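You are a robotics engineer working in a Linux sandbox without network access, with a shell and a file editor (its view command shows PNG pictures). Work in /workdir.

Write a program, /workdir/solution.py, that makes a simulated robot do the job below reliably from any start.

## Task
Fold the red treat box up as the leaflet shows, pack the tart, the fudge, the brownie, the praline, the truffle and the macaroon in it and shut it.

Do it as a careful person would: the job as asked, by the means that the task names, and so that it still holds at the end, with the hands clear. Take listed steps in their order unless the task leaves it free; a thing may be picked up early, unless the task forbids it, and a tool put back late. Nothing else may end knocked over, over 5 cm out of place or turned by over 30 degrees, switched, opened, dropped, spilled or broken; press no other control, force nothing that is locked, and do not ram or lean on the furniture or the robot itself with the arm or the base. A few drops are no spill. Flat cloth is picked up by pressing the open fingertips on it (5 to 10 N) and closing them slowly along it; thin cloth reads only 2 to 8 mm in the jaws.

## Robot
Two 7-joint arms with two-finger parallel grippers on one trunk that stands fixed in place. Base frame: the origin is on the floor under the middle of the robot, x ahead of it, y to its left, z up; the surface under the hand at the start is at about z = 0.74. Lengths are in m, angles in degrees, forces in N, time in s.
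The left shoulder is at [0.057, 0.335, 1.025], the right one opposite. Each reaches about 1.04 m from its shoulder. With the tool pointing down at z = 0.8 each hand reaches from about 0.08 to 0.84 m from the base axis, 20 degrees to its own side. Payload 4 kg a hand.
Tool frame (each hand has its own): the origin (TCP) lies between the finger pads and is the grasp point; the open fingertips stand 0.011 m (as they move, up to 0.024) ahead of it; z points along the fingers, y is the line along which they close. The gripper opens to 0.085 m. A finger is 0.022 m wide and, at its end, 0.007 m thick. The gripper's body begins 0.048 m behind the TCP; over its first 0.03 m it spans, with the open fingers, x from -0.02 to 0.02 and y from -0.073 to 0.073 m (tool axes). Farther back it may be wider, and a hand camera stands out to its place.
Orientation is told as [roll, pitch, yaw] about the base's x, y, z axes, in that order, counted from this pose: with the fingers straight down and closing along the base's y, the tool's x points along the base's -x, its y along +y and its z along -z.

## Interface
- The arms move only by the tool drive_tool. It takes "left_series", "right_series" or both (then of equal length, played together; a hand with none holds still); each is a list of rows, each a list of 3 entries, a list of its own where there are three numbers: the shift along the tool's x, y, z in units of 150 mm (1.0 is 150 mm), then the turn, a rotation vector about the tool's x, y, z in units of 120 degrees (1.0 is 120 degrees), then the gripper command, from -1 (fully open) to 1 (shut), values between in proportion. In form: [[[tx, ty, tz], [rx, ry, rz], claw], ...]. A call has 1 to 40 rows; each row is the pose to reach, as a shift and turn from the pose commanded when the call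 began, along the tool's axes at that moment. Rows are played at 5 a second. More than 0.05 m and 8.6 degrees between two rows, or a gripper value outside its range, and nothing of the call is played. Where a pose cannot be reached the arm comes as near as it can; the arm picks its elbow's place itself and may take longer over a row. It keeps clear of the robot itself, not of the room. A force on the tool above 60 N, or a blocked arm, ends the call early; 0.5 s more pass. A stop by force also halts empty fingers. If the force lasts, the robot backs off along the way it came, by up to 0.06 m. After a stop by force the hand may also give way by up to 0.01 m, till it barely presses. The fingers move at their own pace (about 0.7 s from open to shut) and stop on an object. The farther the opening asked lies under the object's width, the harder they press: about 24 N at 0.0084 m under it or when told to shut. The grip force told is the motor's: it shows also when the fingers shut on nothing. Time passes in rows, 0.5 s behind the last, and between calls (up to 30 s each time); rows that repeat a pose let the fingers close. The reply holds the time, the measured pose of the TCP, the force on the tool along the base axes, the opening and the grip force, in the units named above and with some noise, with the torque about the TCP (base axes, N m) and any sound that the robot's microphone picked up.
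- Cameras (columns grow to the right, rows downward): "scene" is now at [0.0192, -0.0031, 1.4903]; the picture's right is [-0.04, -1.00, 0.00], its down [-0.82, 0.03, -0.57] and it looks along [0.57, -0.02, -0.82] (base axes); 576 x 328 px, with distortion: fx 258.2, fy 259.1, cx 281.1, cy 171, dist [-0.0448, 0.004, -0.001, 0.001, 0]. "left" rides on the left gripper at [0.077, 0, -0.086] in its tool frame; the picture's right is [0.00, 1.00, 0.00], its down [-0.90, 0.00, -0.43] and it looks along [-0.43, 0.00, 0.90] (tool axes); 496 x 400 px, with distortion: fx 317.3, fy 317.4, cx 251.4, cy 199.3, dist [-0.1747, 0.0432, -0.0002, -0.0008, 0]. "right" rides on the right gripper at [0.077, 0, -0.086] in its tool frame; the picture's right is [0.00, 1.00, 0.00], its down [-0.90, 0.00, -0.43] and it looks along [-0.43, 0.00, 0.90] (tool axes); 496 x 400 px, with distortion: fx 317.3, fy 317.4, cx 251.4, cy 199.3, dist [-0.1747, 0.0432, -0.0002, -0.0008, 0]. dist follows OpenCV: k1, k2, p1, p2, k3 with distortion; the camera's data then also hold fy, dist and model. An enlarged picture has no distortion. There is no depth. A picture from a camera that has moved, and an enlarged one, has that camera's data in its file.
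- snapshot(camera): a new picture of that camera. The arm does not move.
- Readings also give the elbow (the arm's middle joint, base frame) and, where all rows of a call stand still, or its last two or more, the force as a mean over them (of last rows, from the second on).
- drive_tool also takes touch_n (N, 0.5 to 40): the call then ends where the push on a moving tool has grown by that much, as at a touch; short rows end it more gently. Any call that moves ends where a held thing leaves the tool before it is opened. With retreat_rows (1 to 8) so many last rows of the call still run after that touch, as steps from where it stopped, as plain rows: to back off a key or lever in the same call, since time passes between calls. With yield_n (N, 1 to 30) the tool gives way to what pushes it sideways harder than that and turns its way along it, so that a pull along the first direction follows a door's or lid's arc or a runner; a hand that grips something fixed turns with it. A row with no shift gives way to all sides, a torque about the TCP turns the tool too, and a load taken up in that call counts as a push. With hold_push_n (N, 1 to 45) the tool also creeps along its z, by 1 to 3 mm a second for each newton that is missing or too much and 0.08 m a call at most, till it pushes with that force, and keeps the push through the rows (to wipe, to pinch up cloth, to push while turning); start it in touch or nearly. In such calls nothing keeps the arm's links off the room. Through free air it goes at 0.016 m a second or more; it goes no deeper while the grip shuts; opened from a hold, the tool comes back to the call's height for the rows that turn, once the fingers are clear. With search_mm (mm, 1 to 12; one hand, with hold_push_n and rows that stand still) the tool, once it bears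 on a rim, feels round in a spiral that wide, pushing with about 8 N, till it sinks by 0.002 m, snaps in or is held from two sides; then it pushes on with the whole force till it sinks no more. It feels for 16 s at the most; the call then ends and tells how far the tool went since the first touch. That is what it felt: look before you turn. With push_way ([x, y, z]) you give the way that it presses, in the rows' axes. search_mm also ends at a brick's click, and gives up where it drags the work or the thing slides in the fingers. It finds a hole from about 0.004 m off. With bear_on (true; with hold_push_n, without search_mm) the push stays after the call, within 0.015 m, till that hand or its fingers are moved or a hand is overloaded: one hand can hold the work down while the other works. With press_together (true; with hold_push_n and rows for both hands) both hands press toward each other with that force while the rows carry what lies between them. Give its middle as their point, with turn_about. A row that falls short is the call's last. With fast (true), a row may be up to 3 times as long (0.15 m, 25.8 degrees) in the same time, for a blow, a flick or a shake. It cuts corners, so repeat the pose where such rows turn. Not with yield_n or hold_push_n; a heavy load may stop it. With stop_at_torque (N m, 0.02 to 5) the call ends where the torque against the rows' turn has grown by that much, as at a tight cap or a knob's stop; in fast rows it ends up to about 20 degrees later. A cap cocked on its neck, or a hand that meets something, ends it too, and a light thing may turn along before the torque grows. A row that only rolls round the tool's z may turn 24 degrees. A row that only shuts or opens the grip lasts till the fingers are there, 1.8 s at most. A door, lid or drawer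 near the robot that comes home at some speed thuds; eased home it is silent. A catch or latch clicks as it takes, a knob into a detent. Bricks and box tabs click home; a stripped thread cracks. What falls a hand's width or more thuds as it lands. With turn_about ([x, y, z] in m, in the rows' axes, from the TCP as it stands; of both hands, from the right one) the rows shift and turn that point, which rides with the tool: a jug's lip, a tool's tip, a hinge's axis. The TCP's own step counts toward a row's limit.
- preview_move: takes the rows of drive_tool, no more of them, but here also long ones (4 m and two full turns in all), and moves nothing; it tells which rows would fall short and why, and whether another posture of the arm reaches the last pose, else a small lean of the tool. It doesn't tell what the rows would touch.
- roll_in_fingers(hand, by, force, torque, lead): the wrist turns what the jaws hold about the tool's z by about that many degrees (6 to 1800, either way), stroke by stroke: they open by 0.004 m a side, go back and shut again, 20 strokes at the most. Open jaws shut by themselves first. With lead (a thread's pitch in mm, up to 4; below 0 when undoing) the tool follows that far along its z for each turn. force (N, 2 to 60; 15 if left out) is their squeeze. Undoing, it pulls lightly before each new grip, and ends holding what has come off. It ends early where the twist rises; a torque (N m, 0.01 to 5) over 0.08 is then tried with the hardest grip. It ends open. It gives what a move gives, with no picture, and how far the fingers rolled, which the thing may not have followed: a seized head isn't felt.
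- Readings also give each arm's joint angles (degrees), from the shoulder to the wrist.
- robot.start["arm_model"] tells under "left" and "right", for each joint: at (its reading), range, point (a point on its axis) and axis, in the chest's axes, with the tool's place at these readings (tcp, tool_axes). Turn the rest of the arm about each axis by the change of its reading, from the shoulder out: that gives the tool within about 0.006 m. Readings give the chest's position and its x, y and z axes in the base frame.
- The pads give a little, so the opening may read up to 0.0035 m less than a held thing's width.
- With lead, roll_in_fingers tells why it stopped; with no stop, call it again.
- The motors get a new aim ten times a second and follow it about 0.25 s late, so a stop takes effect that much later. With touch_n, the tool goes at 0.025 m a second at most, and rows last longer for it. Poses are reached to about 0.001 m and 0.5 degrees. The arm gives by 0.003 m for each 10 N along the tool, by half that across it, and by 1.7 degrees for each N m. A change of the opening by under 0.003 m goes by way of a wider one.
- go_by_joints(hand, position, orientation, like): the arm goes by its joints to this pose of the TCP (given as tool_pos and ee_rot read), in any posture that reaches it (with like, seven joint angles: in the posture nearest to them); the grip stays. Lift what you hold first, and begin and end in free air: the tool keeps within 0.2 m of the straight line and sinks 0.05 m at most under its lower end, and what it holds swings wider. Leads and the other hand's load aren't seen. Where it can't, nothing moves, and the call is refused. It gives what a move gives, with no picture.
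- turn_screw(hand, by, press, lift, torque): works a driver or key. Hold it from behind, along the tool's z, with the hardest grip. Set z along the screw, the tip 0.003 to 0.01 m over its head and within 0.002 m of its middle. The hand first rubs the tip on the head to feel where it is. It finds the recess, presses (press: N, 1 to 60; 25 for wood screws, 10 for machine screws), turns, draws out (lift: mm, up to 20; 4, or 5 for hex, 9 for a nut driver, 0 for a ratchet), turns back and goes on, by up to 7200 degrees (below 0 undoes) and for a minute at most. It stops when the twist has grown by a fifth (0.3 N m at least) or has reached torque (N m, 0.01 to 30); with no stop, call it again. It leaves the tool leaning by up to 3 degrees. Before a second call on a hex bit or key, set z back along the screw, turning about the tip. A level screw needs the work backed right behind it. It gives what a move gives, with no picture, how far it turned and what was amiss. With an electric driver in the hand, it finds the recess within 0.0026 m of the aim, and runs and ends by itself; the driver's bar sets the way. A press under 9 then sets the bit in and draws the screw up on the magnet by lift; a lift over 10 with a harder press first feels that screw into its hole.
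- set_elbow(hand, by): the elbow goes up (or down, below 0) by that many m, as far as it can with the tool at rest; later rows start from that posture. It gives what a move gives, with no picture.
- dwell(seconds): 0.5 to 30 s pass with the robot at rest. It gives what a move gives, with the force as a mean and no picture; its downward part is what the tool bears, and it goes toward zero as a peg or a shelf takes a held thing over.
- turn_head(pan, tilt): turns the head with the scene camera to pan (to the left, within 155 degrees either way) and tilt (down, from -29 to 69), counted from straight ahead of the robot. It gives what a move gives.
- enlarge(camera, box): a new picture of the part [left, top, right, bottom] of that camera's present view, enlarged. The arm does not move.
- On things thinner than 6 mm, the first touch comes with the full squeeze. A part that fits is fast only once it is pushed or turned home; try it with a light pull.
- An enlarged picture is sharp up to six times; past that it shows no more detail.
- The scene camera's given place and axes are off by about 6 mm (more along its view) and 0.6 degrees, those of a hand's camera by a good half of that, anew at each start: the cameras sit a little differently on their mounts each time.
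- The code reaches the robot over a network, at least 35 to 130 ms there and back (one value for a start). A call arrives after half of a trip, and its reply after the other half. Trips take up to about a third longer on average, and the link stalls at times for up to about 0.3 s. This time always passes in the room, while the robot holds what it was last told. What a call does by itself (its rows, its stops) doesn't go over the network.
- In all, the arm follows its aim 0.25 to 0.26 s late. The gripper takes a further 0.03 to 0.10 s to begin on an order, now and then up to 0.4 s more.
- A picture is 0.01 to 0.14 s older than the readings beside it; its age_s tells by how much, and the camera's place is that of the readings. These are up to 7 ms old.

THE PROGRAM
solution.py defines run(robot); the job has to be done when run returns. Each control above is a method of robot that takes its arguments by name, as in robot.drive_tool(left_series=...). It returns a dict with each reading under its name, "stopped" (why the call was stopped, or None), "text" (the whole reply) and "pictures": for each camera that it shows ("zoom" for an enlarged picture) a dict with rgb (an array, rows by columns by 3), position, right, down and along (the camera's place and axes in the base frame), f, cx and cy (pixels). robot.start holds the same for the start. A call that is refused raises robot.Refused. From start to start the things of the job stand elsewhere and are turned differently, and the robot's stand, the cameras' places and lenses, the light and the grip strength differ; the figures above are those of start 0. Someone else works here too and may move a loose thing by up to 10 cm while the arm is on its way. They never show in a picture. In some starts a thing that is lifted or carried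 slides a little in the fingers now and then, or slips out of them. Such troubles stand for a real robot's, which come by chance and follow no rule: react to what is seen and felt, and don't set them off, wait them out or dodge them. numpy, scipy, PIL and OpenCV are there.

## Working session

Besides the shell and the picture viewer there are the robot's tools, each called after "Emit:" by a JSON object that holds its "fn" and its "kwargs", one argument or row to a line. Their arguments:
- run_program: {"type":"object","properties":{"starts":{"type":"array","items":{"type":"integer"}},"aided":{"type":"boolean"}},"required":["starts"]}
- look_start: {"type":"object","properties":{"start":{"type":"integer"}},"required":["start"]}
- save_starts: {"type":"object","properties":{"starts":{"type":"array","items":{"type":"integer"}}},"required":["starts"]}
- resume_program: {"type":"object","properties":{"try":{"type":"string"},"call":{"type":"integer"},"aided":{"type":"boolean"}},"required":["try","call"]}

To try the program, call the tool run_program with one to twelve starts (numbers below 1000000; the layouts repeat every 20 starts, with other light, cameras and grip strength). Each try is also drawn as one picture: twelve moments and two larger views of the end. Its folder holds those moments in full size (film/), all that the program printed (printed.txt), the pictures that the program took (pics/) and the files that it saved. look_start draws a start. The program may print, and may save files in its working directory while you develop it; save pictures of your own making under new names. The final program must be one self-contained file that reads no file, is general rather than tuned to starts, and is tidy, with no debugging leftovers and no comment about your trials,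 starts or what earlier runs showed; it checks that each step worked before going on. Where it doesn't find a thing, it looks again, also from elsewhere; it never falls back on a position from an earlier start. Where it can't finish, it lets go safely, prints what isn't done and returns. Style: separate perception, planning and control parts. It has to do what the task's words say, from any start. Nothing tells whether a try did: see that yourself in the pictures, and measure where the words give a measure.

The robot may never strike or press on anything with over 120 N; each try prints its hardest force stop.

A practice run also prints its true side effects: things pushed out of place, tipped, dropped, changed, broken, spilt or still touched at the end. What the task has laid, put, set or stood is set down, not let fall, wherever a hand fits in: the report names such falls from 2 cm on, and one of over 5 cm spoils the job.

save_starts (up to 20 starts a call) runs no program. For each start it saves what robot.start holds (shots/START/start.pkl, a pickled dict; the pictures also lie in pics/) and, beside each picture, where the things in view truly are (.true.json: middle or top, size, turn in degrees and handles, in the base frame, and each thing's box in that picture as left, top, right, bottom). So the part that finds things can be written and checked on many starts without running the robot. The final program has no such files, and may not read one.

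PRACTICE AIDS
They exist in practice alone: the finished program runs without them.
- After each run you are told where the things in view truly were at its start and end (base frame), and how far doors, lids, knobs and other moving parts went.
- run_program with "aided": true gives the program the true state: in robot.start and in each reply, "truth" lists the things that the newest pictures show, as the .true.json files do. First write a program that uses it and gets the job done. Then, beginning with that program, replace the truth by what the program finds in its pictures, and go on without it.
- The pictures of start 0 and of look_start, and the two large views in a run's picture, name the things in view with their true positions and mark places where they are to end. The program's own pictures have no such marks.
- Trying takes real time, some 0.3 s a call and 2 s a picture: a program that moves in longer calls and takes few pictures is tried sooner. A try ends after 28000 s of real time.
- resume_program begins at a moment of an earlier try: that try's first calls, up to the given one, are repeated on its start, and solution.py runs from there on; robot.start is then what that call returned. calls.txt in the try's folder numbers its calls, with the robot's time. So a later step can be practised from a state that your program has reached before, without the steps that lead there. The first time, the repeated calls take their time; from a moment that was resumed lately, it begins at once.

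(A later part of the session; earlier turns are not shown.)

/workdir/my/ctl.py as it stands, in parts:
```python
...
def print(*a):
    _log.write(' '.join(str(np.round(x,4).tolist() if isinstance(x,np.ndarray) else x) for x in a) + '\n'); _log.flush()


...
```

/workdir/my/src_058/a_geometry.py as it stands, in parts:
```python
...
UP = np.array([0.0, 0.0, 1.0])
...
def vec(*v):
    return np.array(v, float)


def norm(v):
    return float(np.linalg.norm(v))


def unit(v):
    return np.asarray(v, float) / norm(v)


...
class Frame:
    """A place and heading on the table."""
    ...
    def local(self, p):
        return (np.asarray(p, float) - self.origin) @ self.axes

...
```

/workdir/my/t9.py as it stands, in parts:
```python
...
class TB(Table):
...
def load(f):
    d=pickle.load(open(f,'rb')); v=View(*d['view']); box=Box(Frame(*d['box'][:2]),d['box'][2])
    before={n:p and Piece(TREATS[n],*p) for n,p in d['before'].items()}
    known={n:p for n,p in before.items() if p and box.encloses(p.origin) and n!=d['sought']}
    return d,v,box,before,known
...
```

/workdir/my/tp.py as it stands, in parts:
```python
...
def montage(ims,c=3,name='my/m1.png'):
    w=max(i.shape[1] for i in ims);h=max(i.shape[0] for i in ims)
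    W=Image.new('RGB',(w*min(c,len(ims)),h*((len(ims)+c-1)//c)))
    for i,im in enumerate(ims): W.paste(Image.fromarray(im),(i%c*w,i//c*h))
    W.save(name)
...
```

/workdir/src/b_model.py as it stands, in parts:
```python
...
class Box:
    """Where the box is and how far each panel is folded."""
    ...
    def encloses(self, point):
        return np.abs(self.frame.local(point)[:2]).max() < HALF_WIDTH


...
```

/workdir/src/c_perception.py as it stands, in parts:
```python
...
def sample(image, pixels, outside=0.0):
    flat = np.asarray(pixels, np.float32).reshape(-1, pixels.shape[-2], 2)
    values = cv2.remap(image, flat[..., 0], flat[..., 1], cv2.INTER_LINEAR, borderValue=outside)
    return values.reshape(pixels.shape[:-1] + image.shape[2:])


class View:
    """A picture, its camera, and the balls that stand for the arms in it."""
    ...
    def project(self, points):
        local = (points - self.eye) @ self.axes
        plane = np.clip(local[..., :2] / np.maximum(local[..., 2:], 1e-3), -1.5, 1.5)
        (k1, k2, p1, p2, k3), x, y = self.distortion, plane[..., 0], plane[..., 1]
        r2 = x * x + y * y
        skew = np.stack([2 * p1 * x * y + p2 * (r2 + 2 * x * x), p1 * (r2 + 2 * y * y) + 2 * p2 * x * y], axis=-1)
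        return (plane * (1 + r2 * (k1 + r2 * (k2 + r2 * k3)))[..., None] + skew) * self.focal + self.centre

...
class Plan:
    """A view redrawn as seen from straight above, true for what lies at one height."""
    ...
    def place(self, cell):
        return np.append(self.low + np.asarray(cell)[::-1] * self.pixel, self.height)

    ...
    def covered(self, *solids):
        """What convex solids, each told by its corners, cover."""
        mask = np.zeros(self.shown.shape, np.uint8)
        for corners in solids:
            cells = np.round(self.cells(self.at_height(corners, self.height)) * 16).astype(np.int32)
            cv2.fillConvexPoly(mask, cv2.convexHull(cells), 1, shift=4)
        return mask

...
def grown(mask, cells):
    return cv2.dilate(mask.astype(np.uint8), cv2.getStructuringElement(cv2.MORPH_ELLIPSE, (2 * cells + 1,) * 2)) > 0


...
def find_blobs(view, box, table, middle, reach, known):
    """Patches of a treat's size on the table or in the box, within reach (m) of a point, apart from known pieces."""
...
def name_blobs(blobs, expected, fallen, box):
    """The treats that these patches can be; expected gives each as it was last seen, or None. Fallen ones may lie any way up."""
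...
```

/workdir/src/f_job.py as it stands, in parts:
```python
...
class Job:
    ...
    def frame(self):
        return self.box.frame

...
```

View /workdir/my/m2.png

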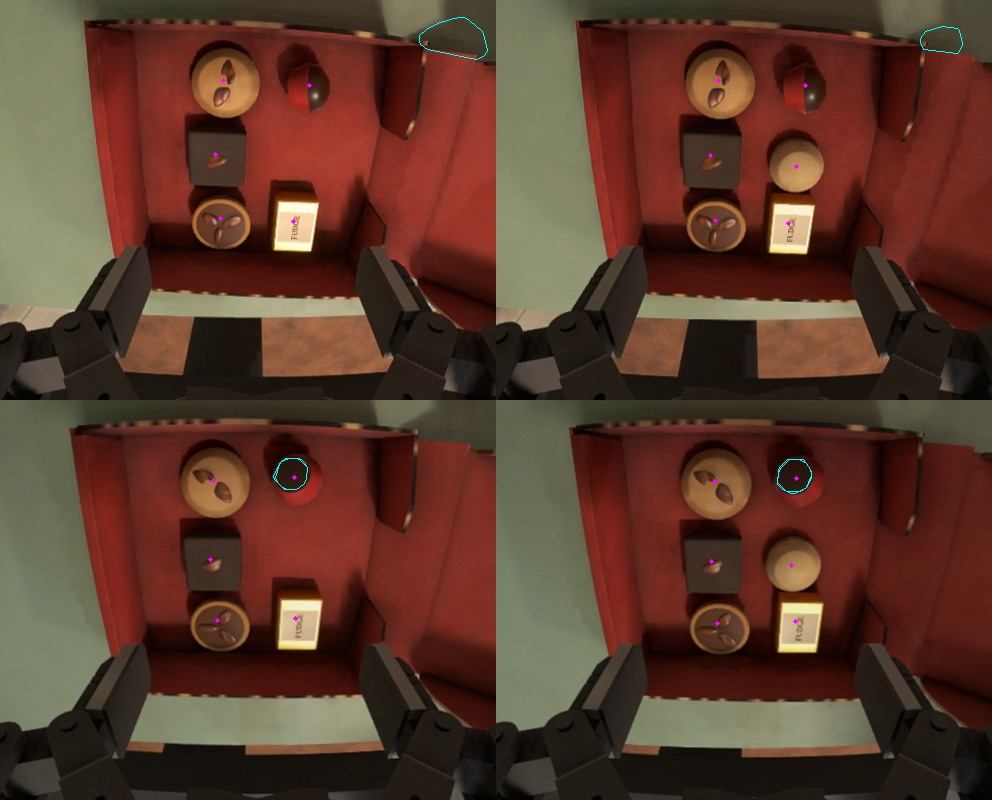

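```bash
cd /workdir
cp -r src my/src_059; cat my/t23.py; cat my/tp.py | head -30; grep -n "truffle" runs/059_start44/log.txt | head -20; sed -n '/NOTE pick truffle/,/TR56/p' runs/059_start44/log.txt | cut -c1-170 | head -50
```

```text
import sys; A=sys.argv[1:]; sys.argv=['x']
exec(open('my/t9.py').read())
import glob,multiprocessing as mp
def one(f):
    t=time.process_time(); d,v,box,blobs,got=detect(f); T=d['truth']; out=[]
    for n,p in got.items():
        if n in T: out.append((f[5:],n,'' if p.treat.is_upright else '^' if p.treat.height==TREATS[n].height else '|',norm((p.origin-T[n]['centre'])[:2])*1000,T[n].get('tilt',0),p.misfit))
    return f[5:],d['sought'],d['sought'] in got,out,time.process_time()-t
fs=[]
for a in A[1:]:
    for r in sorted(glob.glob(f'runs/{a}')): fs+=sorted(glob.glob(r+'/tr*.pkl'),key=lambda f:int(f.split('/tr')[1][:-4]))[:130]
import __main__; one.__module__='__main__'; __main__.one=one
with mp.Pool(2) as p: r=p.map(one,fs)
pickle.dump(r,open(f'my/reg_{A[0]}.pkl','wb'))
al=sum((x[3] for x in r),[]); print(len(r),'sought found',sum(x[2] for x in r),'named',len(al),'bad',sum(x[3]>12 for x in al),'cpu max %.1f'%max(x[4] for x in r))
for x in [x for x in al if (x[3]>12 or x[2]) and not ('start23' in x[0] and x[1]=='fudge')][:75]: print('  %s %s%s err %.0f tilt %.0f misfit %.1f'%x)
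import pickle,sys,time
exec(open('src/a_geometry.py').read()+open('src/b_model.py').read()+open('src/c_perception.py').read())
from PIL import Image
def T_of(t): return {x['name'].replace('red treat box ','').replace('red treat ',''):x for x in t}
def draw(view,box,names=None,scale=1):
    im=cv2.resize(view.picture['rgb'],None,fx=scale,fy=scale,interpolation=cv2.INTER_CUBIC)
    e=Edges(view,box,names or list(PANELS)); a=e.agreement()
    for p,g in zip(e.pixels,a): cv2.circle(im,tuple(int(x) for x in np.round(((p+.5)*scale-.5)*8)),8,(0,255,255) if g>.5 else (0,0,255),-1,cv2.LINE_AA,3)
    return im
def montage(ims,c=3,name='my/m1.png'):
    w=max(i.shape[1] for i in ims);h=max(i.shape[0] for i in ims)
    W=Image.new('RGB',(w*min(c,len(ims)),h*((len(ims)+c-1)//c)))
    for i,im in enumerate(ims): W.paste(Image.fromarray(im),(i%c*w,i//c*h))
    W.save(name)
if __name__=='__main__':
    allv=[]
    for s in (0,7):
        data=pickle.load(open(f'runs/038_start{s}/views.pkl','rb'))
        b=T_of(data[0][2])['box']; true=Frame([*b['centre'][:2],.74],b['yaw']%360-180)
        views=[View(c,p,[],np.zeros(6)) for c,p,t,tp in data[1:]]
        errors={}; t=time.time()
        box=fit_box(views,Box(true),list(PANELS),errors=errors,reaches=(.02,.012,.008,.004,.002,.002))
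        print(s,round(time.time()-t,1),np.round(true.local(box.frame.origin)*1000,1),round(box.frame.yaw-true.yaw,2))
        for c,e in errors.items(): print('  ',c,np.round(e[:3]*1000,1),np.round(e[3:],2))
        for v in views:
            e=Edges(v,box,list(PANELS)); n=len(e); a=e.agreement().mean(); e.find(.003); m=e.misses(box); print('    ',v.camera,n,len(e),round(a,2),np.round([np.median(m),np.median(np.abs(m))],2))
        allv.append((views,box))
    pickle.dump([([(v.camera,v.picture,v.eye,v.axes) for v in vs],(b.frame.origin,b.frame.yaw)) for vs,b in allv],open('my/cal.pkl','wb'))
    montage([draw(v,allv[0][1]) for v in allv[0][0][:6]])
284:TR50 #306 left truffle=True err truf(-1,-1) true(-19,424,13) tilt 0 cpu 0.0
285:NOTE pick truffle left cost 0 span 32 pitch 0 yaw 0 gap 271 at (541,360) slot (53,-35,0)
292:TR51 #313 left truffle=False err  true(-35,396,16) tilt 71 cpu 0.0
294:TR52 #317 scene truffle=True err truf^(-1,1) maca(-5,-3) true(-35,396,16) tilt 71 cpu 0.2
297:TR54 #320 left truffle=True err truf^(-3,2) true(-35,396,16) tilt 71 cpu 0.0
298:NOTE pick truffle left cost 0 span 32 pitch 0 yaw 0 gap 250 at (522,336) slot (53,-35,0)
311:TR55 #333 left truffle=False err  true(-36,398,15) tilt 71 cpu 0.0
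313:TR56 #337 scene truffle=True err truf^(-2,0) maca(-5,-3) true(-36,398,15) tilt 71 cpu 0.2
316:TR58 #340 left truffle=True err truf^(-3,1) true(-36,398,15) tilt 71 cpu 0.0
317:NOTE pick truffle left cost 0 span 32 pitch 0 yaw 0 gap 251 at (521,337) slot (53,-35,0)
332:TR60 #355 left truffle=False err  true(57,-34,19) tilt 71 cpu 0.0
334:TR61 #359 scene truffle=False err maca(-5,-3) true(57,-34,19) tilt 71 cpu 0.2
335:TR62 #359 left truffle=False err  true(57,-34,19) tilt 71 cpu 0.2
336:TR63 #360 scene truffle=False err  true(57,-34,19) tilt 71 cpu 0.2
337:TR64 #360 left truffle=False err  true(57,-34,19) tilt 71 cpu 0.1
339:TR65 #364 scene truffle=False err  true(57,-34,19) tilt 71 cpu 0.2
340:TR66 #364 left truffle=False err  true(57,-34,19) tilt 71 cpu 0.1
341:TR67 #365 scene truffle=False err  true(57,-34,19) tilt 71 cpu 0.2
342:TR68 #365 left truffle=False err  true(57,-34,19) tilt 71 cpu 0.2
344:TR69 #369 scene truffle=False err maca(-5,-3) true(57,-34,19) tilt 71 cpu 0.2
NOTE pick truffle left cost 0 span 32 pitch 0 yaw 0 gap 271 at (541,360) slot (53,-35,0)
  pick #307 t508 L(-18,424,73)F(0,-0,0)w46.6g0 R(1,-389,58)F(-1,1,-0) | bw=36 fbe=86 fwg=90 flap=77 nbe=84 nwg=90 wt=81 box(-0,2,0)
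  touch #308 t511 L(-20,424,3)F(0,0,0)w46.6g0 R(1,-390,58)F(-1,1,0) | bw=36 fbe=86 fwg=90 flap=77 fw=90 nbe=84 nwg=90 box(-0,2,0)
  pick #309 t513 L(-21,423,2)F(-0,1,0)w32.2g14 R(1,-390,58)F(0,0,0) | bw=36 fbe=86 fwg=90 flap=77 fw=90 nbe=84 nwg=90 box(-0,2,0)
  carry_in #310 t515 L(7,238,40)F(-1,-3,1)w29.4g0 R(0,-391,57)F(-0,-1,-0) | fs=90 fwg=90 flap=77 fw=90 iw=98 nwg=90 wt=81 box(-0,2,0) stopped in row 10 (left hand): the h
  put #311 t517 L(7,241,39)F(0,0,0)w38.5g0 R(1,-389,58)F(-1,0,0) | fs=90 fwg=90 flap=77 fw=90 iw=98 nwg=90 wt=81 box(-0,2,0)
  travel #312 t519 L(3,-0,138)F(0,0,0)w85.1g0 R(1,-389,58)F(0,-0,-0) | fbe=86 fs=90 flap=77 fw=90 iw=98 nbe=84 ns=89 wt=81 box(-0,2,0)
TR51 #313 left truffle=False err  true(-35,396,16) tilt 71 cpu 0.0
  travel #314 t523 L(-157,347,245)F(-0,0,1)w85.1g0 R(1,-390,58)F(1,0,0) | bw=36 fbe=86 fwg=90 flap=77 nbe=84 nwg=90 wt=81 box(-0,2,0)
TR52 #317 scene truffle=True err truf^(-1,1) maca(-5,-3) true(-35,396,16) tilt 71 cpu 0.2
  travel #318 t527 L(-39,397,90)F(1,0,0)w85.1g0 R(1,-390,58)F(0,0,0) | bw=36 fwg=90 flap=77 fw=90 iw=98 nwg=90 wt=81 box(-0,2,0)
SV53 #319 moved(-0,-0,-0.0) err(-0,2,0.1) bw=36 fbe=86? ffe=90? fs=90? fwg=90 flap=79 fw=90 iw=100/98 nbe=85? nfe=91? ns=89? nwg=91 wt=84/81 ag 0.90/307 pics 1 cpu 0.4
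TR54 #320 left truffle=True err truf^(-3,2) true(-35,396,16) tilt 71 cpu 0.0
NOTE pick truffle left cost 0 span 32 pitch 0 yaw 0 gap 250 at (522,336) slot (53,-35,0)
  pick #321 t530 L(-38,399,75)F(1,-0,1)w46.4g0 R(1,-389,58)F(0,-0,0) | bw=36 fwg=90 flap=77 fw=90 iw=98 nwg=90 wt=81 box(-0,2,0)
  touch #322 t534 L(-37,397,3)F(-0,0,1)w46.4g0 R(1,-389,58)F(-0,-0,1) | bw=36 fwg=90 flap=77 fw=90 iw=98 nwg=90 wt=81 box(-0,2,0)
  pick #323 t535 L(-37,398,4)F(0,-1,0)w40.3g0 R(1,-389,58)F(-0,1,0) | bw=36 fwg=90 flap=77 fw=90 iw=98 nwg=90 wt=81 box(-0,2,0)
  pick #324 t536 L(-38,399,3)F(0,1,1)w38.7g0 R(1,-389,58)F(-1,0,1) | bw=36 fwg=90 flap=77 fw=90 iw=98 nwg=90 wt=81 box(-0,2,0)
  pick #325 t538 L(-37,398,2)F(-1,-0,-1)w36.3g0 R(1,-389,58)F(-1,-0,0) | bw=36 fwg=90 flap=77 fw=90 iw=98 nwg=90 wt=81 box(-0,2,0)
  pick #326 t539 L(-38,398,3)F(-0,-1,-0)w34.2g0 R(1,-389,58)F(0,0,0) | bw=36 fwg=90 flap=77 fw=90 iw=98 nwg=90 wt=81 box(-0,2,0)
  pick #327 t541 L(-38,399,3)F(2,0,-0)w32.0g0 R(1,-389,58)F(-0,-0,0) | bw=36 fwg=90 flap=77 fw=90 iw=98 nwg=90 wt=81 box(-0,2,0)
  pick #328 t542 L(-37,398,2)F(1,-0,0)w30.1g0 R(1,-389,58)F(-0,0,0) | bw=36 fwg=90 flap=77 fw=90 iw=98 nwg=90 wt=81 box(-0,2,0)
  pick #329 t544 L(-38,398,3)F(0,-1,0)w28.9g37 R(1,-389,58)F(0,0,0) | bw=36 fwg=90 flap=77 fw=90 iw=98 nwg=90 wt=81 box(-0,2,0)
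  carry_in #330 t545 L(-36,398,6)F(1,0,1)w29.5g3 R(1,-389,58)F(-1,-0,0) | bw=36 fwg=90 flap=77 fw=90 iw=98 nwg=90 wt=81 box(-0,2,0) stopped in row 1 (left hand): the held
  put #331 t547 L(-37,398,3)F(1,1,-0)w38.4g0 R(1,-389,58)F(-0,-0,0) | bw=36 fwg=90 flap=77 fw=90 iw=98 nwg=90 wt=81 box(-0,2,0)
  travel #332 t550 L(-3,5,134)F(-0,-0,0)w85.2g0 R(1,-389,58)F(-0,-0,-0) | fbe=86 fs=90 flap=77 fw=90 iw=98 nbe=84 ns=89 wt=81 box(-0,2,0)
TR55 #333 left truffle=False err  true(-36,398,15) tilt 71 cpu 0.0
  travel #334 t553 L(-154,342,251)F(-0,-1,0)w85.2g0 R(1,-389,58)F(-0,0,1) | bw=36 fbe=86 fwg=90 flap=77 nbe=84 nwg=90 wt=81 box(-0,2,0)
TR56 #337 scene truffle=True err truf^(-2,0) maca(-5,-3) true(-36,398,15) tilt 71 cpu 0.2
NOTE pick truffle left cost 0 span 32 pitch 0 yaw 0 gap 251 at (521,337) slot (53,-35,0)
  pick #341 t560 L(-38,398,74)F(-0,-1,-0)w46.5g0 R(1,-390,58)F(0,0,-0) | bw=36 fwg=90 flap=77 fw=90 iw=98 nwg=90 wt=81 box(-0,2,0)
  touch #342 t564 L(-40,401,4)F(0,-0,0)w46.5g0 R(1,-390,58)F(0,-0,1) | bw=36 fwg=90 flap=77 fw=90 iw=98 nwg=90 wt=81 box(-0,2,0)
  pick #343 t565 L(-38,399,3)F(-0,-0,0)w40.4g0 R(1,-390,58)F(0,-1,0) | bw=36 fwg=90 flap=77 fw=90 iw=98 nwg=90 wt=81 box(-0,2,0)
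  pick #344 t567 L(-38,399,3)F(1,0,0)w38.7g0 R(1,-390,58)F(-1,0,0) | bw=36 fwg=90 flap=77 fw=90 iw=98 nwg=90 wt=81 box(-0,2,0)
  pick #345 t568 L(-38,399,3)F(-1,0,0)w35.5g0 R(1,-390,58)F(-0,-0,-0) | bw=36 fwg=90 flap=77 fw=90 iw=98 nwg=90 wt=81 box(-0,2,0)
  pick #346 t570 L(-38,399,3)F(0,1,1)w34.0g0 R(1,-390,58)F(0,0,-0) | bw=36 fwg=90 flap=77 fw=90 iw=98 nwg=90 wt=81 box(-0,2,0)
  pick #347 t571 L(-38,399,4)F(1,0,0)w32.7g0 R(1,-390,58)F(-1,-0,-0) | bw=36 fwg=90 flap=77 fw=90 iw=98 nwg=90 wt=81 box(-0,2,0)
  pick #348 t572 L(-38,400,3)F(-0,-0,0)w30.3g0 R(1,-390,58)F(-0,1,-0) | bw=36 fwg=90 flap=77 fw=90 iw=98 nwg=90 wt=81 box(-0,2,0)
  pick #349 t574 L(-39,399,2)F(1,1,-0)w29.7g5 R(1,-390,58)F(1,0,0) | bw=36 fwg=90 flap=77 fw=90 iw=98 nwg=90 wt=81 box(-0,2,0)
  carry_in #350 t579 L(56,-37,76)F(-1,0,0)w29.7g5 R(1,-390,58)F(1,-0,-0) | bw=36 fbe=86 fs=90 flap=77 fw=90 iw=98 nbe=84 wt=81 box(-0,2,0)
SV59 #351 moved(0,-0,0.0) err(-0,2,0.1) bw=36 fbe=86 ffe=90? fs=90 fwg=90? flap=79 fw=90 iw=100/98 nbe=86 nfe=92? ns=89? nwg=91? wt=84/81 ag 0.89/295 pics 1 cpu 0.5
  touch #352 t583 L(53,-34,5)F(0,0,0)w29.7g4 R(1,-389,58)F(-1,0,0) | bw=36 fbe=86 fs=90 fw=90 iw=98 nbe=84 ns=89 wt=81 box(-0,2,0) stopped in row 2 (left hand): the force
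  put #353 t585 L(53,-34,4)F(0,1,-0)w38.1g0 R(1,-389,58)F(-1,0,0) | bw=36 fbe=86 fs=90 fw=90 iw=98 nbe=84 ns=89 wt=81 box(-0,2,0)
  travel #354 t587 L(-1,1,138)F(-1,0,1)w85.2g0 R(1,-389,58)F(-1,0,0) | fbe=86 fs=90 flap=77 fw=90 iw=98 nbe=84 ns=89 wt=81 box(-0,2,0)
TR60 #355 left truffle=False err  true(57,-34,19) tilt 71 cpu 0.0
  travel #356 t590 L(-160,348,249)F(0,0,0)w85.2g0 R(1,-389,58)F(0,-0,1) | bw=36 fbe=86 fwg=90 flap=77 nbe=84 nwg=90 wt=81 box(-0,2,0)
TR61 #359 scene truffle=False err maca(-5,-3) true(57,-34,19) tilt 71 cpu 0.2
TR62 #359 left truffle=False err  true(57,-34,19) tilt 71 cpu 0.2
TR63 #360 scene truffle=False err  true(57,-34,19) tilt 71 cpu 0.2
TR64 #360 left truffle=False err  true(57,-34,19) tilt 71 cpu 0.1
```

```bash
cd /workdir; for r in runs/05[5-9]_start*; do grep -h '^TR' $r/log.txt | awk -v r=${r#runs/} '{for(i=1;i<=NF;i++) if($i=="tilt" && $(i+1)>5) {split($4,a,"="); print r, a[1], $(i+1)}}' | uniq; done; python3 - <<'E'
import pickle
d=pickle.load(open('/workdir/runs/059_start44/tr54.pkl','rb')); print(d['truth']['truffle']); print(d['truth']['inside'] if 'inside' in d['truth'] else d['truth'].keys())
E
```

```text
058_start21 tart 180
058_start21 macaroon 158
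058_start21 tart 180
058_start21 macaroon 158
058_start23 praline 180
058_start23 truffle 107
058_start23 praline 180
058_start23 truffle 107
058_start24 tart 66
058_start26 praline 180
058_start26 macaroon 121
058_start26 macaroon 139
058_start26 macaroon 140
058_start26 macaroon 149
058_start26 praline 180
058_start26 macaroon 149
058_start30 tart 34
058_start30 tart 35
058_start30 tart 34
058_start30 tart 35
058_start30 brownie 153
058_start30 truffle 71
058_start30 brownie 154
058_start30 truffle 71
058_start30 brownie 154
058_start30 truffle 71
058_start30 brownie 154
058_start30 truffle 71
059_start44 truffle 71
059_start45 truffle 151
059_start45 truffle 150
{'name': 'truffle', 'centre': [0.525, 0.334, 0.756], 'size': [0.033, 0.032, 0.026], 'yaw': -21.0, 'tilt': 71, 'foot_top_z': [0.731, 0.781]}
{'name': 'red treat box inside', 'top': [0.538, -0.064, 0.743], 'size': [0.156, 0.156], 'yaw': 177.0}
```

```bash
cd /workdir; cat > my/t24.py <<'E'
import sys; A=sys.argv[1:]; sys.argv=['x']
exec(open('my/t9.py').read())
import glob
k=np.arange(600)+.5; z=1-2*k/600; WAYS=np.stack([np.sqrt(1-z*z)*np.cos(k*2.39996),np.sqrt(1-z*z)*np.sin(k*2.39996),z],1)
def dome_way(view,piece,lo=-.75,hi=.08):
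    middle=piece.origin+UP*.014
    facing=WAYS[WAYS@unit(view.eye-middle)>.35]
    red=sample(view.redness,view.project(middle+facing*.014))>.26
    along=WAYS@facing.T
    sc=(((along>lo)&(along<hi))==red).mean(axis=1)
    return WAYS[sc.argmax()],sc.max(),red.mean()
ims=[]
for r in sorted(sum((glob.glob('runs/'+a) for a in A),[])):
    for f in sorted(glob.glob(r+'/tr*.pkl'),key=lambda f:int(f.split('/tr')[1][:-4]))[:110]:
        d=pickle.load(open(f,'rb'))
        if d['sought']!='truffle' or d['view'][0]=='scene' or 'truffle' not in d['truth']: continue
        T=d['truth']['truffle']
        box=Box(Frame(*d['box'][:2]))
        if box.encloses(T['centre']): continue
        d['fallen']={'truffle'}
        v=View(*d['view']); box=Box(Frame(*d['box'][:2]),d['box'][2])
        blobs=find_blobs(v,box,TB(d['top']),vec(*T['centre']),.1,[])
        got=name_blobs(blobs,{'truffle':None},{'truffle'},box)
        if 'truffle' not in got or norm((got['truffle'].origin-T['centre'])[:2])>.02: continue
        p=got['truffle']; a,s,rs=dome_way(v,p)
        print(f[5:],'true tilt',T.get('tilt',0),'up' if p.treat.is_upright else '^','tilt %.0f head %.0f score %.2f red %.2f'%(np.degrees(np.arccos(a[2])),np.degrees(np.arctan2(a[1],a[0])),s,rs))
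        m=p.origin+UP*.014; c=v.project(m); S=4; x0,y0=(c-35).astype(int)
        if min(x0,y0)<0: continue
        im=cv2.resize(v.picture['rgb'][y0:y0+70,x0:x0+70],None,fx=S,fy=S,interpolation=cv2.INTER_CUBIC)
        q=lambda w:tuple(int(t) for t in (v.project(w)-(x0,y0)+.5)*S)
        cv2.line(im,q(m),q(m+a*.02),(0,255,255),1); cv2.circle(im,q(m),2,(255,255,0),-1); cv2.putText(im,'%d/%.0f'%(T.get('tilt',0),np.degrees(np.arccos(a[2]))),(4,16),0,.5,(255,255,255))
        ims.append((T.get('tilt',0),im))
ims.sort(key=lambda x:-x[0]); montage([i for _,i in ims[:15]],5)
E
python3 my/t24.py '055_*' '058_*' '059_*'
```

```text
055_start20/tr48.pkl true tilt 0 up tilt 7 head -16 score 1.00 red 0.00
055_start22/tr48.pkl true tilt 0 up tilt 15 head 4 score 1.00 red 0.00
055_start27/tr51.pkl true tilt 0 up tilt 7 head -16 score 1.00 red 0.00
055_start27/tr63.pkl true tilt 107 ^ tilt 122 head -90 score 0.94 red 0.55
055_start27/tr66.pkl true tilt 107 ^ tilt 110 head -93 score 0.85 red 0.70
055_start27/tr79.pkl true tilt 107 ^ tilt 122 head -90 score 0.93 red 0.56
055_start27/tr82.pkl true tilt 107 ^ tilt 110 head -93 score 0.85 red 0.70
055_start27/tr95.pkl true tilt 107 ^ tilt 122 head -90 score 0.94 red 0.55
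055_start27/tr98.pkl true tilt 107 ^ tilt 110 head -93 score 0.87 red 0.69
055_start28/tr46.pkl true tilt 0 up tilt 15 head 4 score 1.00 red 0.00
055_start29/tr48.pkl true tilt 0 up tilt 7 head -16 score 1.00 red 0.00
055_start31/tr47.pkl true tilt 0 up tilt 7 head -16 score 1.00 red 0.00
055_start32/tr46.pkl true tilt 0 up tilt 7 head -16 score 1.00 red 0.00
055_start33/tr48.pkl true tilt 0 up tilt 7 head -16 score 1.00 red 0.00
055_start34/tr52.pkl true tilt 0 up tilt 11 head 36 score 1.00 red 0.01
055_start37/tr46.pkl true tilt 0 up tilt 7 head -16 score 0.99 red 0.01
055_start38/tr46.pkl true tilt 0 up tilt 7 head -16 score 1.00 red 0.00
055_start39/tr46.pkl true tilt 0 up tilt 11 head 36 score 0.99 red 0.02
058_start21/tr50.pkl true tilt 0 up tilt 3 head 69 score 1.00 red 0.00
058_start23/tr64.pkl true tilt 0 up tilt 10 head -101 score 0.99 red 0.03
058_start25/tr61.pkl true tilt 0 up tilt 7 head -16 score 1.00 red 0.00
058_start26/tr52.pkl true tilt 0 up tilt 7 head -16 score 1.00 red 0.00
058_start26/tr54.pkl true tilt 0 up tilt 7 head -16 score 1.00 red 0.00
058_start30/tr109.pkl true tilt 0 up tilt 7 head -16 score 1.00 red 0.00
058_start30/tr112.pkl true tilt 0 up tilt 7 head -16 score 0.98 red 0.05
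058_start30/tr114.pkl true tilt 0 up tilt 7 head -16 score 1.00 red 0.00
058_start30/tr118.pkl true tilt 71 up tilt 74 head 28 score 0.98 red 0.28
059_start40/tr46.pkl true tilt 0 up tilt 7 head -16 score 1.00 red 0.00
059_start41/tr47.pkl true tilt 0 up tilt 3 head 69 score 1.00 red 0.00
059_start42/tr48.pkl true tilt 0 up tilt 3 head 69 score 0.98 red 0.05
059_start43/tr46.pkl true tilt 0 up tilt 3 head 69 score 1.00 red 0.00
059_start44/tr50.pkl true tilt 0 up tilt 7 head -16 score 1.00 red 0.00
059_start44/tr54.pkl true tilt 71 ^ tilt 80 head -82 score 0.95 red 0.47
059_start44/tr58.pkl true tilt 71 ^ tilt 80 head -82 score 0.95 red 0.46
059_start45/tr51.pkl true tilt 0 up tilt 11 head 36 score 0.99 red 0.01
059_start45/tr55.pkl true tilt 151 ^ tilt 72 head 93 score 0.91 red 0.49
059_start46/tr49.pkl true tilt 0 up tilt 7 head -16 score 1.00 red 0.00
059_start47/tr46.pkl true tilt 0 up tilt 3 head 69 score 0.98 red 0.04
059_start48/tr46.pkl true tilt 0 up tilt 7 head -16 score 1.00 red 0.00
059_start49/tr46.pkl true tilt 0 up tilt 7 head -16 score 0.99 red 0.01
059_start50/tr50.pkl true tilt 0 up tilt 7 head -16 score 1.00 red 0.00
059_start51/tr46.pkl true tilt 0 up tilt 7 head -16 score 1.00 red 0.00
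```

View /workdir/my/m1.png

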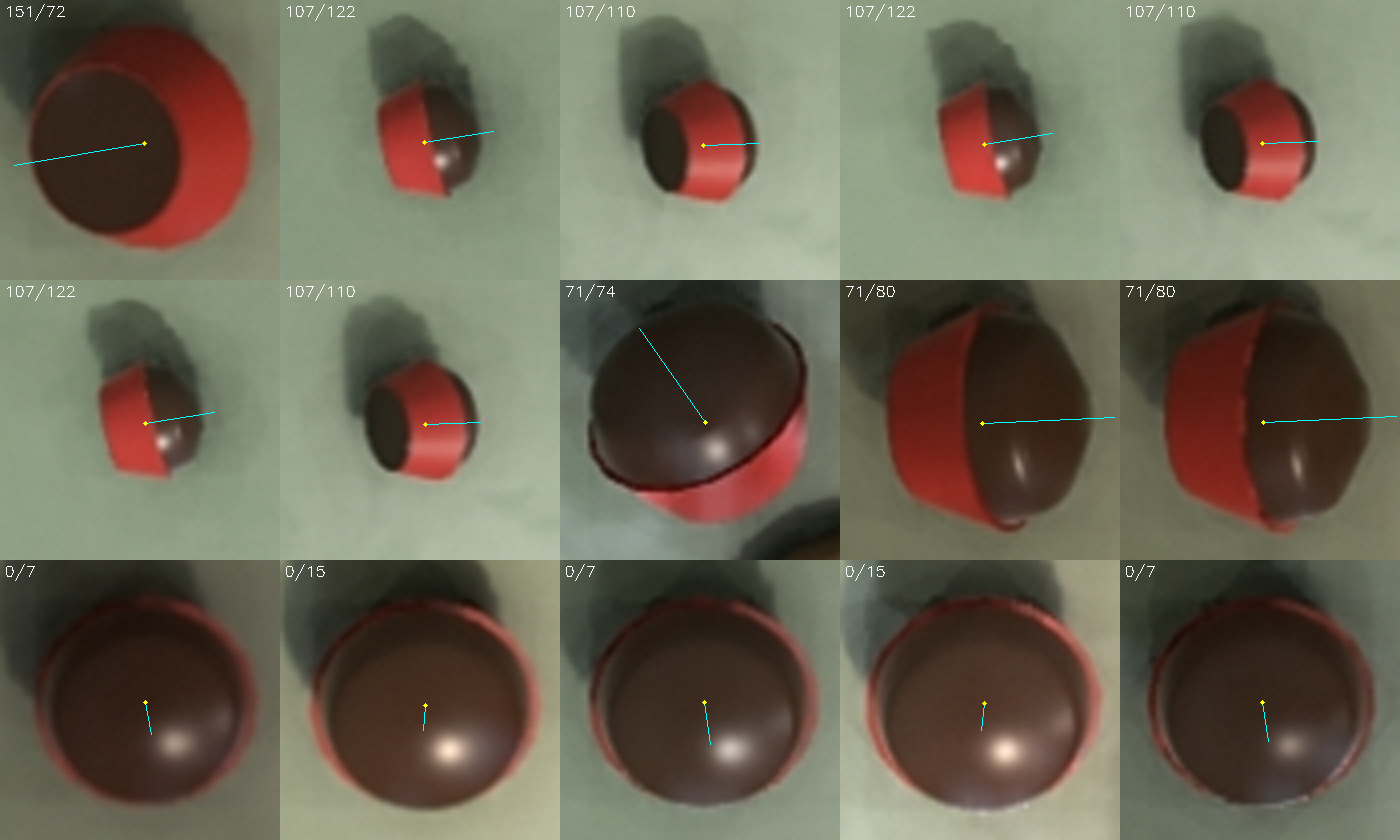

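```bash
cd /workdir; sed -i 's/facing\*.014/facing*.0165/; s/lo=-.75/lo=-.73/' my/t24.py; python3 my/t24.py '055_*' '058_*' '059_*' '047_*' '050_*' | awk '$4>0 || $7>12'
```

```text
047_start19/tr38.pkl true tilt 0 up tilt 15 head 4 score 0.95 red 0.05
050_start10/tr52.pkl true tilt 0 up tilt 16 head 141 score 0.98 red 0.10
050_start18/tr46.pkl true tilt 0 up tilt 16 head 141 score 0.95 red 0.11
050_start3/tr46.pkl true tilt 0 up tilt 26 head 96 score 0.94 red 0.08
055_start20/tr48.pkl true tilt 0 up tilt 16 head 141 score 0.97 red 0.09
055_start27/tr63.pkl true tilt 107 ^ tilt 122 head -90 score 0.90 red 0.40
055_start27/tr66.pkl true tilt 107 ^ tilt 110 head -93 score 0.89 red 0.55
055_start27/tr79.pkl true tilt 107 ^ tilt 122 head -90 score 0.90 red 0.41
055_start27/tr82.pkl true tilt 107 ^ tilt 110 head -93 score 0.89 red 0.55
055_start27/tr95.pkl true tilt 107 ^ tilt 122 head -90 score 0.89 red 0.39
055_start27/tr98.pkl true tilt 107 ^ tilt 110 head -93 score 0.90 red 0.54
058_start26/tr54.pkl true tilt 0 up tilt 16 head 141 score 0.97 red 0.11
058_start30/tr112.pkl true tilt 0 up tilt 18 head -29 score 0.96 red 0.04
058_start30/tr118.pkl true tilt 71 up tilt 78 head 36 score 0.84 red 0.20
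059_start43/tr46.pkl true tilt 0 up tilt 19 head 109 score 0.97 red 0.05
059_start44/tr54.pkl true tilt 71 ^ tilt 86 head -87 score 0.89 red 0.36
059_start44/tr58.pkl true tilt 71 ^ tilt 80 head -82 score 0.90 red 0.40
059_start45/tr51.pkl true tilt 0 up tilt 16 head 141 score 0.94 red 0.07
059_start45/tr55.pkl true tilt 151 ^ tilt 147 head -125 score 0.93 red 0.53
059_start47/tr46.pkl true tilt 0 up tilt 15 head 4 score 0.93 red 0.07
059_start48/tr46.pkl true tilt 0 up tilt 16 head 141 score 0.96 red 0.08
```

```bash
cd /workdir; cat > my/t25.py <<'E'
import sys; A=sys.argv[1:]; sys.argv=['x']
exec(open('my/t9.py').read())
import glob
def stray(view,box,known):
    origin=box.frame.origin
    plan=Plan(view,origin[:2]-.12,origin[:2]+.12,origin[2]+.016,.001)
    floor=np.abs(box.frame.local(plan.points)[...,:2]).max(axis=-1)<.088
    patch=floor&plan.shown&(plan.redness<.26)&~grown(plan.covered(*(p.corners for p in known)),3)
    _,radius,_,cell=cv2.minMaxLoc(cv2.distanceTransform(patch.astype(np.uint8),cv2.DIST_L2,5))
    return radius,plan.place(cell)
res=[]
for r in sorted(sum((glob.glob('runs/'+a) for a in A),[])):
    for f in sorted(glob.glob(r+'/tr*.pkl'),key=lambda f:int(f.split('/tr')[1][:-4]))[:130]:
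        d=pickle.load(open(f,'rb'))
        if d['view'][0]=='scene' or d['reach']!=.17 or norm(d['middle'][:2]-d['box'][0][:2])>1e-6: continue
        d,v,box,before,known=load(f); T=d['truth'].get(d['sought'])
        if not T: continue
        inside=box.encloses(T['centre'])
        rad,at=stray(v,box,known.values())
        res.append((inside,rad,f[5:],d['sought'],T.get('tilt',0),norm((at-T['centre'])[:2])*1000))
        if inside and before[d['sought']] and not T.get('tilt',0):
            res.append((False,stray(v,box,[*known.values(),before[d['sought']]])[0],f[5:],'all',0,0))
print(len(res)); print('absent',*['%.1f %s %s'%x[1:4] for x in sorted(x for x in res if not x[0])[-12:]],sep='\n  ')
print('present',*['%.1f %s %s tilt %d err %.0f'%x[1:] for x in sorted(x for x in res if x[0])[:14]],sep='\n  ')
E
python3 my/t25.py '055_*' '058_*' '059_*' '050_*'
```

```text
907
absent
  4.0 059_start44/tr101.pkl all
  4.4 058_start23/tr54.pkl all
  5.0 058_start23/tr103.pkl all
  5.0 058_start23/tr95.pkl all
  5.0 058_start23/tr96.pkl all
  5.2 058_start30/tr161.pkl all
  6.0 058_start26/tr80.pkl all
  6.0 058_start26/tr82.pkl all
  7.0 059_start45/tr96.pkl all
  8.0 058_start26/tr78.pkl all
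  8.0 058_start26/tr79.pkl all
  18.2 058_start23/tr99.pkl macaroon
present
  3.6 055_start37/tr32.pkl tart tilt 0 err 0
  4.0 059_start44/tr100.pkl truffle tilt 71 err 11
  4.2 059_start42/tr32.pkl tart tilt 0 err 5
  4.2 059_start44/tr60.pkl truffle tilt 71 err 8
  4.2 059_start48/tr54.pkl tart tilt 0 err 8
  4.2 059_start42/tr56.pkl tart tilt 0 err 4
  5.0 058_start23/tr65.pkl truffle tilt 107 err 11
  5.0 058_start23/tr98.pkl truffle tilt 107 err 13
  5.0 059_start48/tr32.pkl tart tilt 0 err 12
  5.2 058_start30/tr160.pkl truffle tilt 71 err 4
  5.6 050_start16/tr36.pkl tart tilt 0 err 3
  5.6 058_start30/tr120.pkl truffle tilt 71 err 4
  6.2 050_start16/tr58.pkl tart tilt 0 err 7
  6.6 059_start45/tr57.pkl truffle tilt 150 err 3
```

```bash
cd /workdir; for k in 0.6 0.72; do sed "s/(plan.redness<.26)/(plan.redness<$k*np.median(plan.redness[floor\&plan.shown]))/" my/t25.py > /tmp/t25.py; python3 /tmp/t25.py '055_*' '058_*' '059_*' '050_*' > /tmp/o$k.txt & done; wait; paste /tmp/o0.6.txt /tmp/o0.72.txt | column -t -s $'\t'
```

```text
bash: column: command not found
```

```bash
paste /tmp/o0.6.txt /tmp/o0.72.txt
```

```text
907	907
absent	absent
  5.0 058_start23/tr57.pkl praline	  5.0 058_start23/tr57.pkl praline
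  5.0 059_start44/tr101.pkl all	  5.0 059_start44/tr101.pkl all
  5.2 058_start23/tr103.pkl all	  5.2 058_start23/tr103.pkl all
  5.4 058_start23/tr95.pkl all	  5.4 058_start23/tr95.pkl all
  5.4 058_start23/tr96.pkl all	  5.4 058_start23/tr96.pkl all
  5.4 058_start30/tr161.pkl all	  5.4 058_start30/tr161.pkl all
  6.4 058_start26/tr80.pkl all	  6.4 058_start26/tr80.pkl all
  6.4 058_start26/tr82.pkl all	  6.4 058_start26/tr82.pkl all
  8.4 058_start26/tr78.pkl all	  8.4 058_start26/tr78.pkl all
  8.4 058_start26/tr79.pkl all	  8.4 058_start26/tr79.pkl all
  10.6 059_start45/tr96.pkl all	  10.6 059_start45/tr96.pkl all
  18.6 058_start23/tr99.pkl macaroon	  18.6 058_start23/tr99.pkl macaroon
present	present
  5.0 058_start23/tr65.pkl truffle tilt 107 err 10	  5.0 058_start23/tr65.pkl truffle tilt 107 err 10
  5.0 059_start44/tr100.pkl truffle tilt 71 err 11	  5.0 059_start44/tr100.pkl truffle tilt 71 err 11
  5.0 059_start44/tr60.pkl truffle tilt 71 err 11	  5.0 059_start44/tr60.pkl truffle tilt 71 err 11
  5.4 058_start23/tr98.pkl truffle tilt 107 err 11	  5.4 058_start23/tr98.pkl truffle tilt 107 err 11
  5.4 058_start30/tr160.pkl truffle tilt 71 err 4	  5.4 058_start30/tr160.pkl truffle tilt 71 err 4
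  6.0 058_start30/tr120.pkl truffle tilt 71 err 4	  6.0 058_start30/tr120.pkl truffle tilt 71 err 4
  10.6 059_start45/tr57.pkl truffle tilt 150 err 3	  10.6 059_start45/tr57.pkl truffle tilt 150 err 3
  10.6 059_start45/tr95.pkl truffle tilt 150 err 3	  10.6 059_start45/tr95.pkl truffle tilt 150 err 3
  12.0 050_start1/tr51.pkl truffle tilt 0 err 4	  12.0 050_start1/tr51.pkl truffle tilt 0 err 4
  12.0 050_start1/tr61.pkl truffle tilt 0 err 4	  12.0 050_start1/tr61.pkl truffle tilt 0 err 4
  12.4 050_start18/tr48.pkl truffle tilt 0 err 2	  12.4 050_start18/tr48.pkl truffle tilt 0 err 2
  12.4 050_start18/tr57.pkl praline tilt 0 err 12	  12.4 050_start18/tr57.pkl praline tilt 0 err 12
  12.4 050_start3/tr60.pkl truffle tilt 0 err 3	  12.4 050_start3/tr60.pkl truffle tilt 0 err 3
  12.4 055_start20/tr60.pkl truffle tilt 0 err 2	  12.4 055_start20/tr60.pkl truffle tilt 0 err 2
```

```bash
cd /workdir; cat > /tmp/t26.py <<'E'
import sys; sys.argv=['x']
exec(open('my/t9.py').read())
ims=[]
for f in ('059_start44/tr60','058_start23/tr65','058_start30/tr120','059_start45/tr57'):
    d,v,box,before,known=load('runs/'+f+'.pkl'); c=vec(*d['truth']['truffle']['centre'])
    plan=Plan(v,c[:2]-.04,c[:2]+.04,.756,.00033)
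    ims.append((plan.rgb.clip(0,255).astype(np.uint8),cv2.applyColorMap((plan.redness*400).clip(0,255).astype(np.uint8),cv2.COLORMAP_JET)[...,::-1]))
    print(f,np.median(plan.redness))
montage([a for a,b in ims]+[b for a,b in ims],4)
E
python3 /tmp/t26.py
```

```text
059_start44/tr60 0.43307084
058_start23/tr65 0.43182874
058_start30/tr120 0.38724643
059_start45/tr57 0.41842338
```

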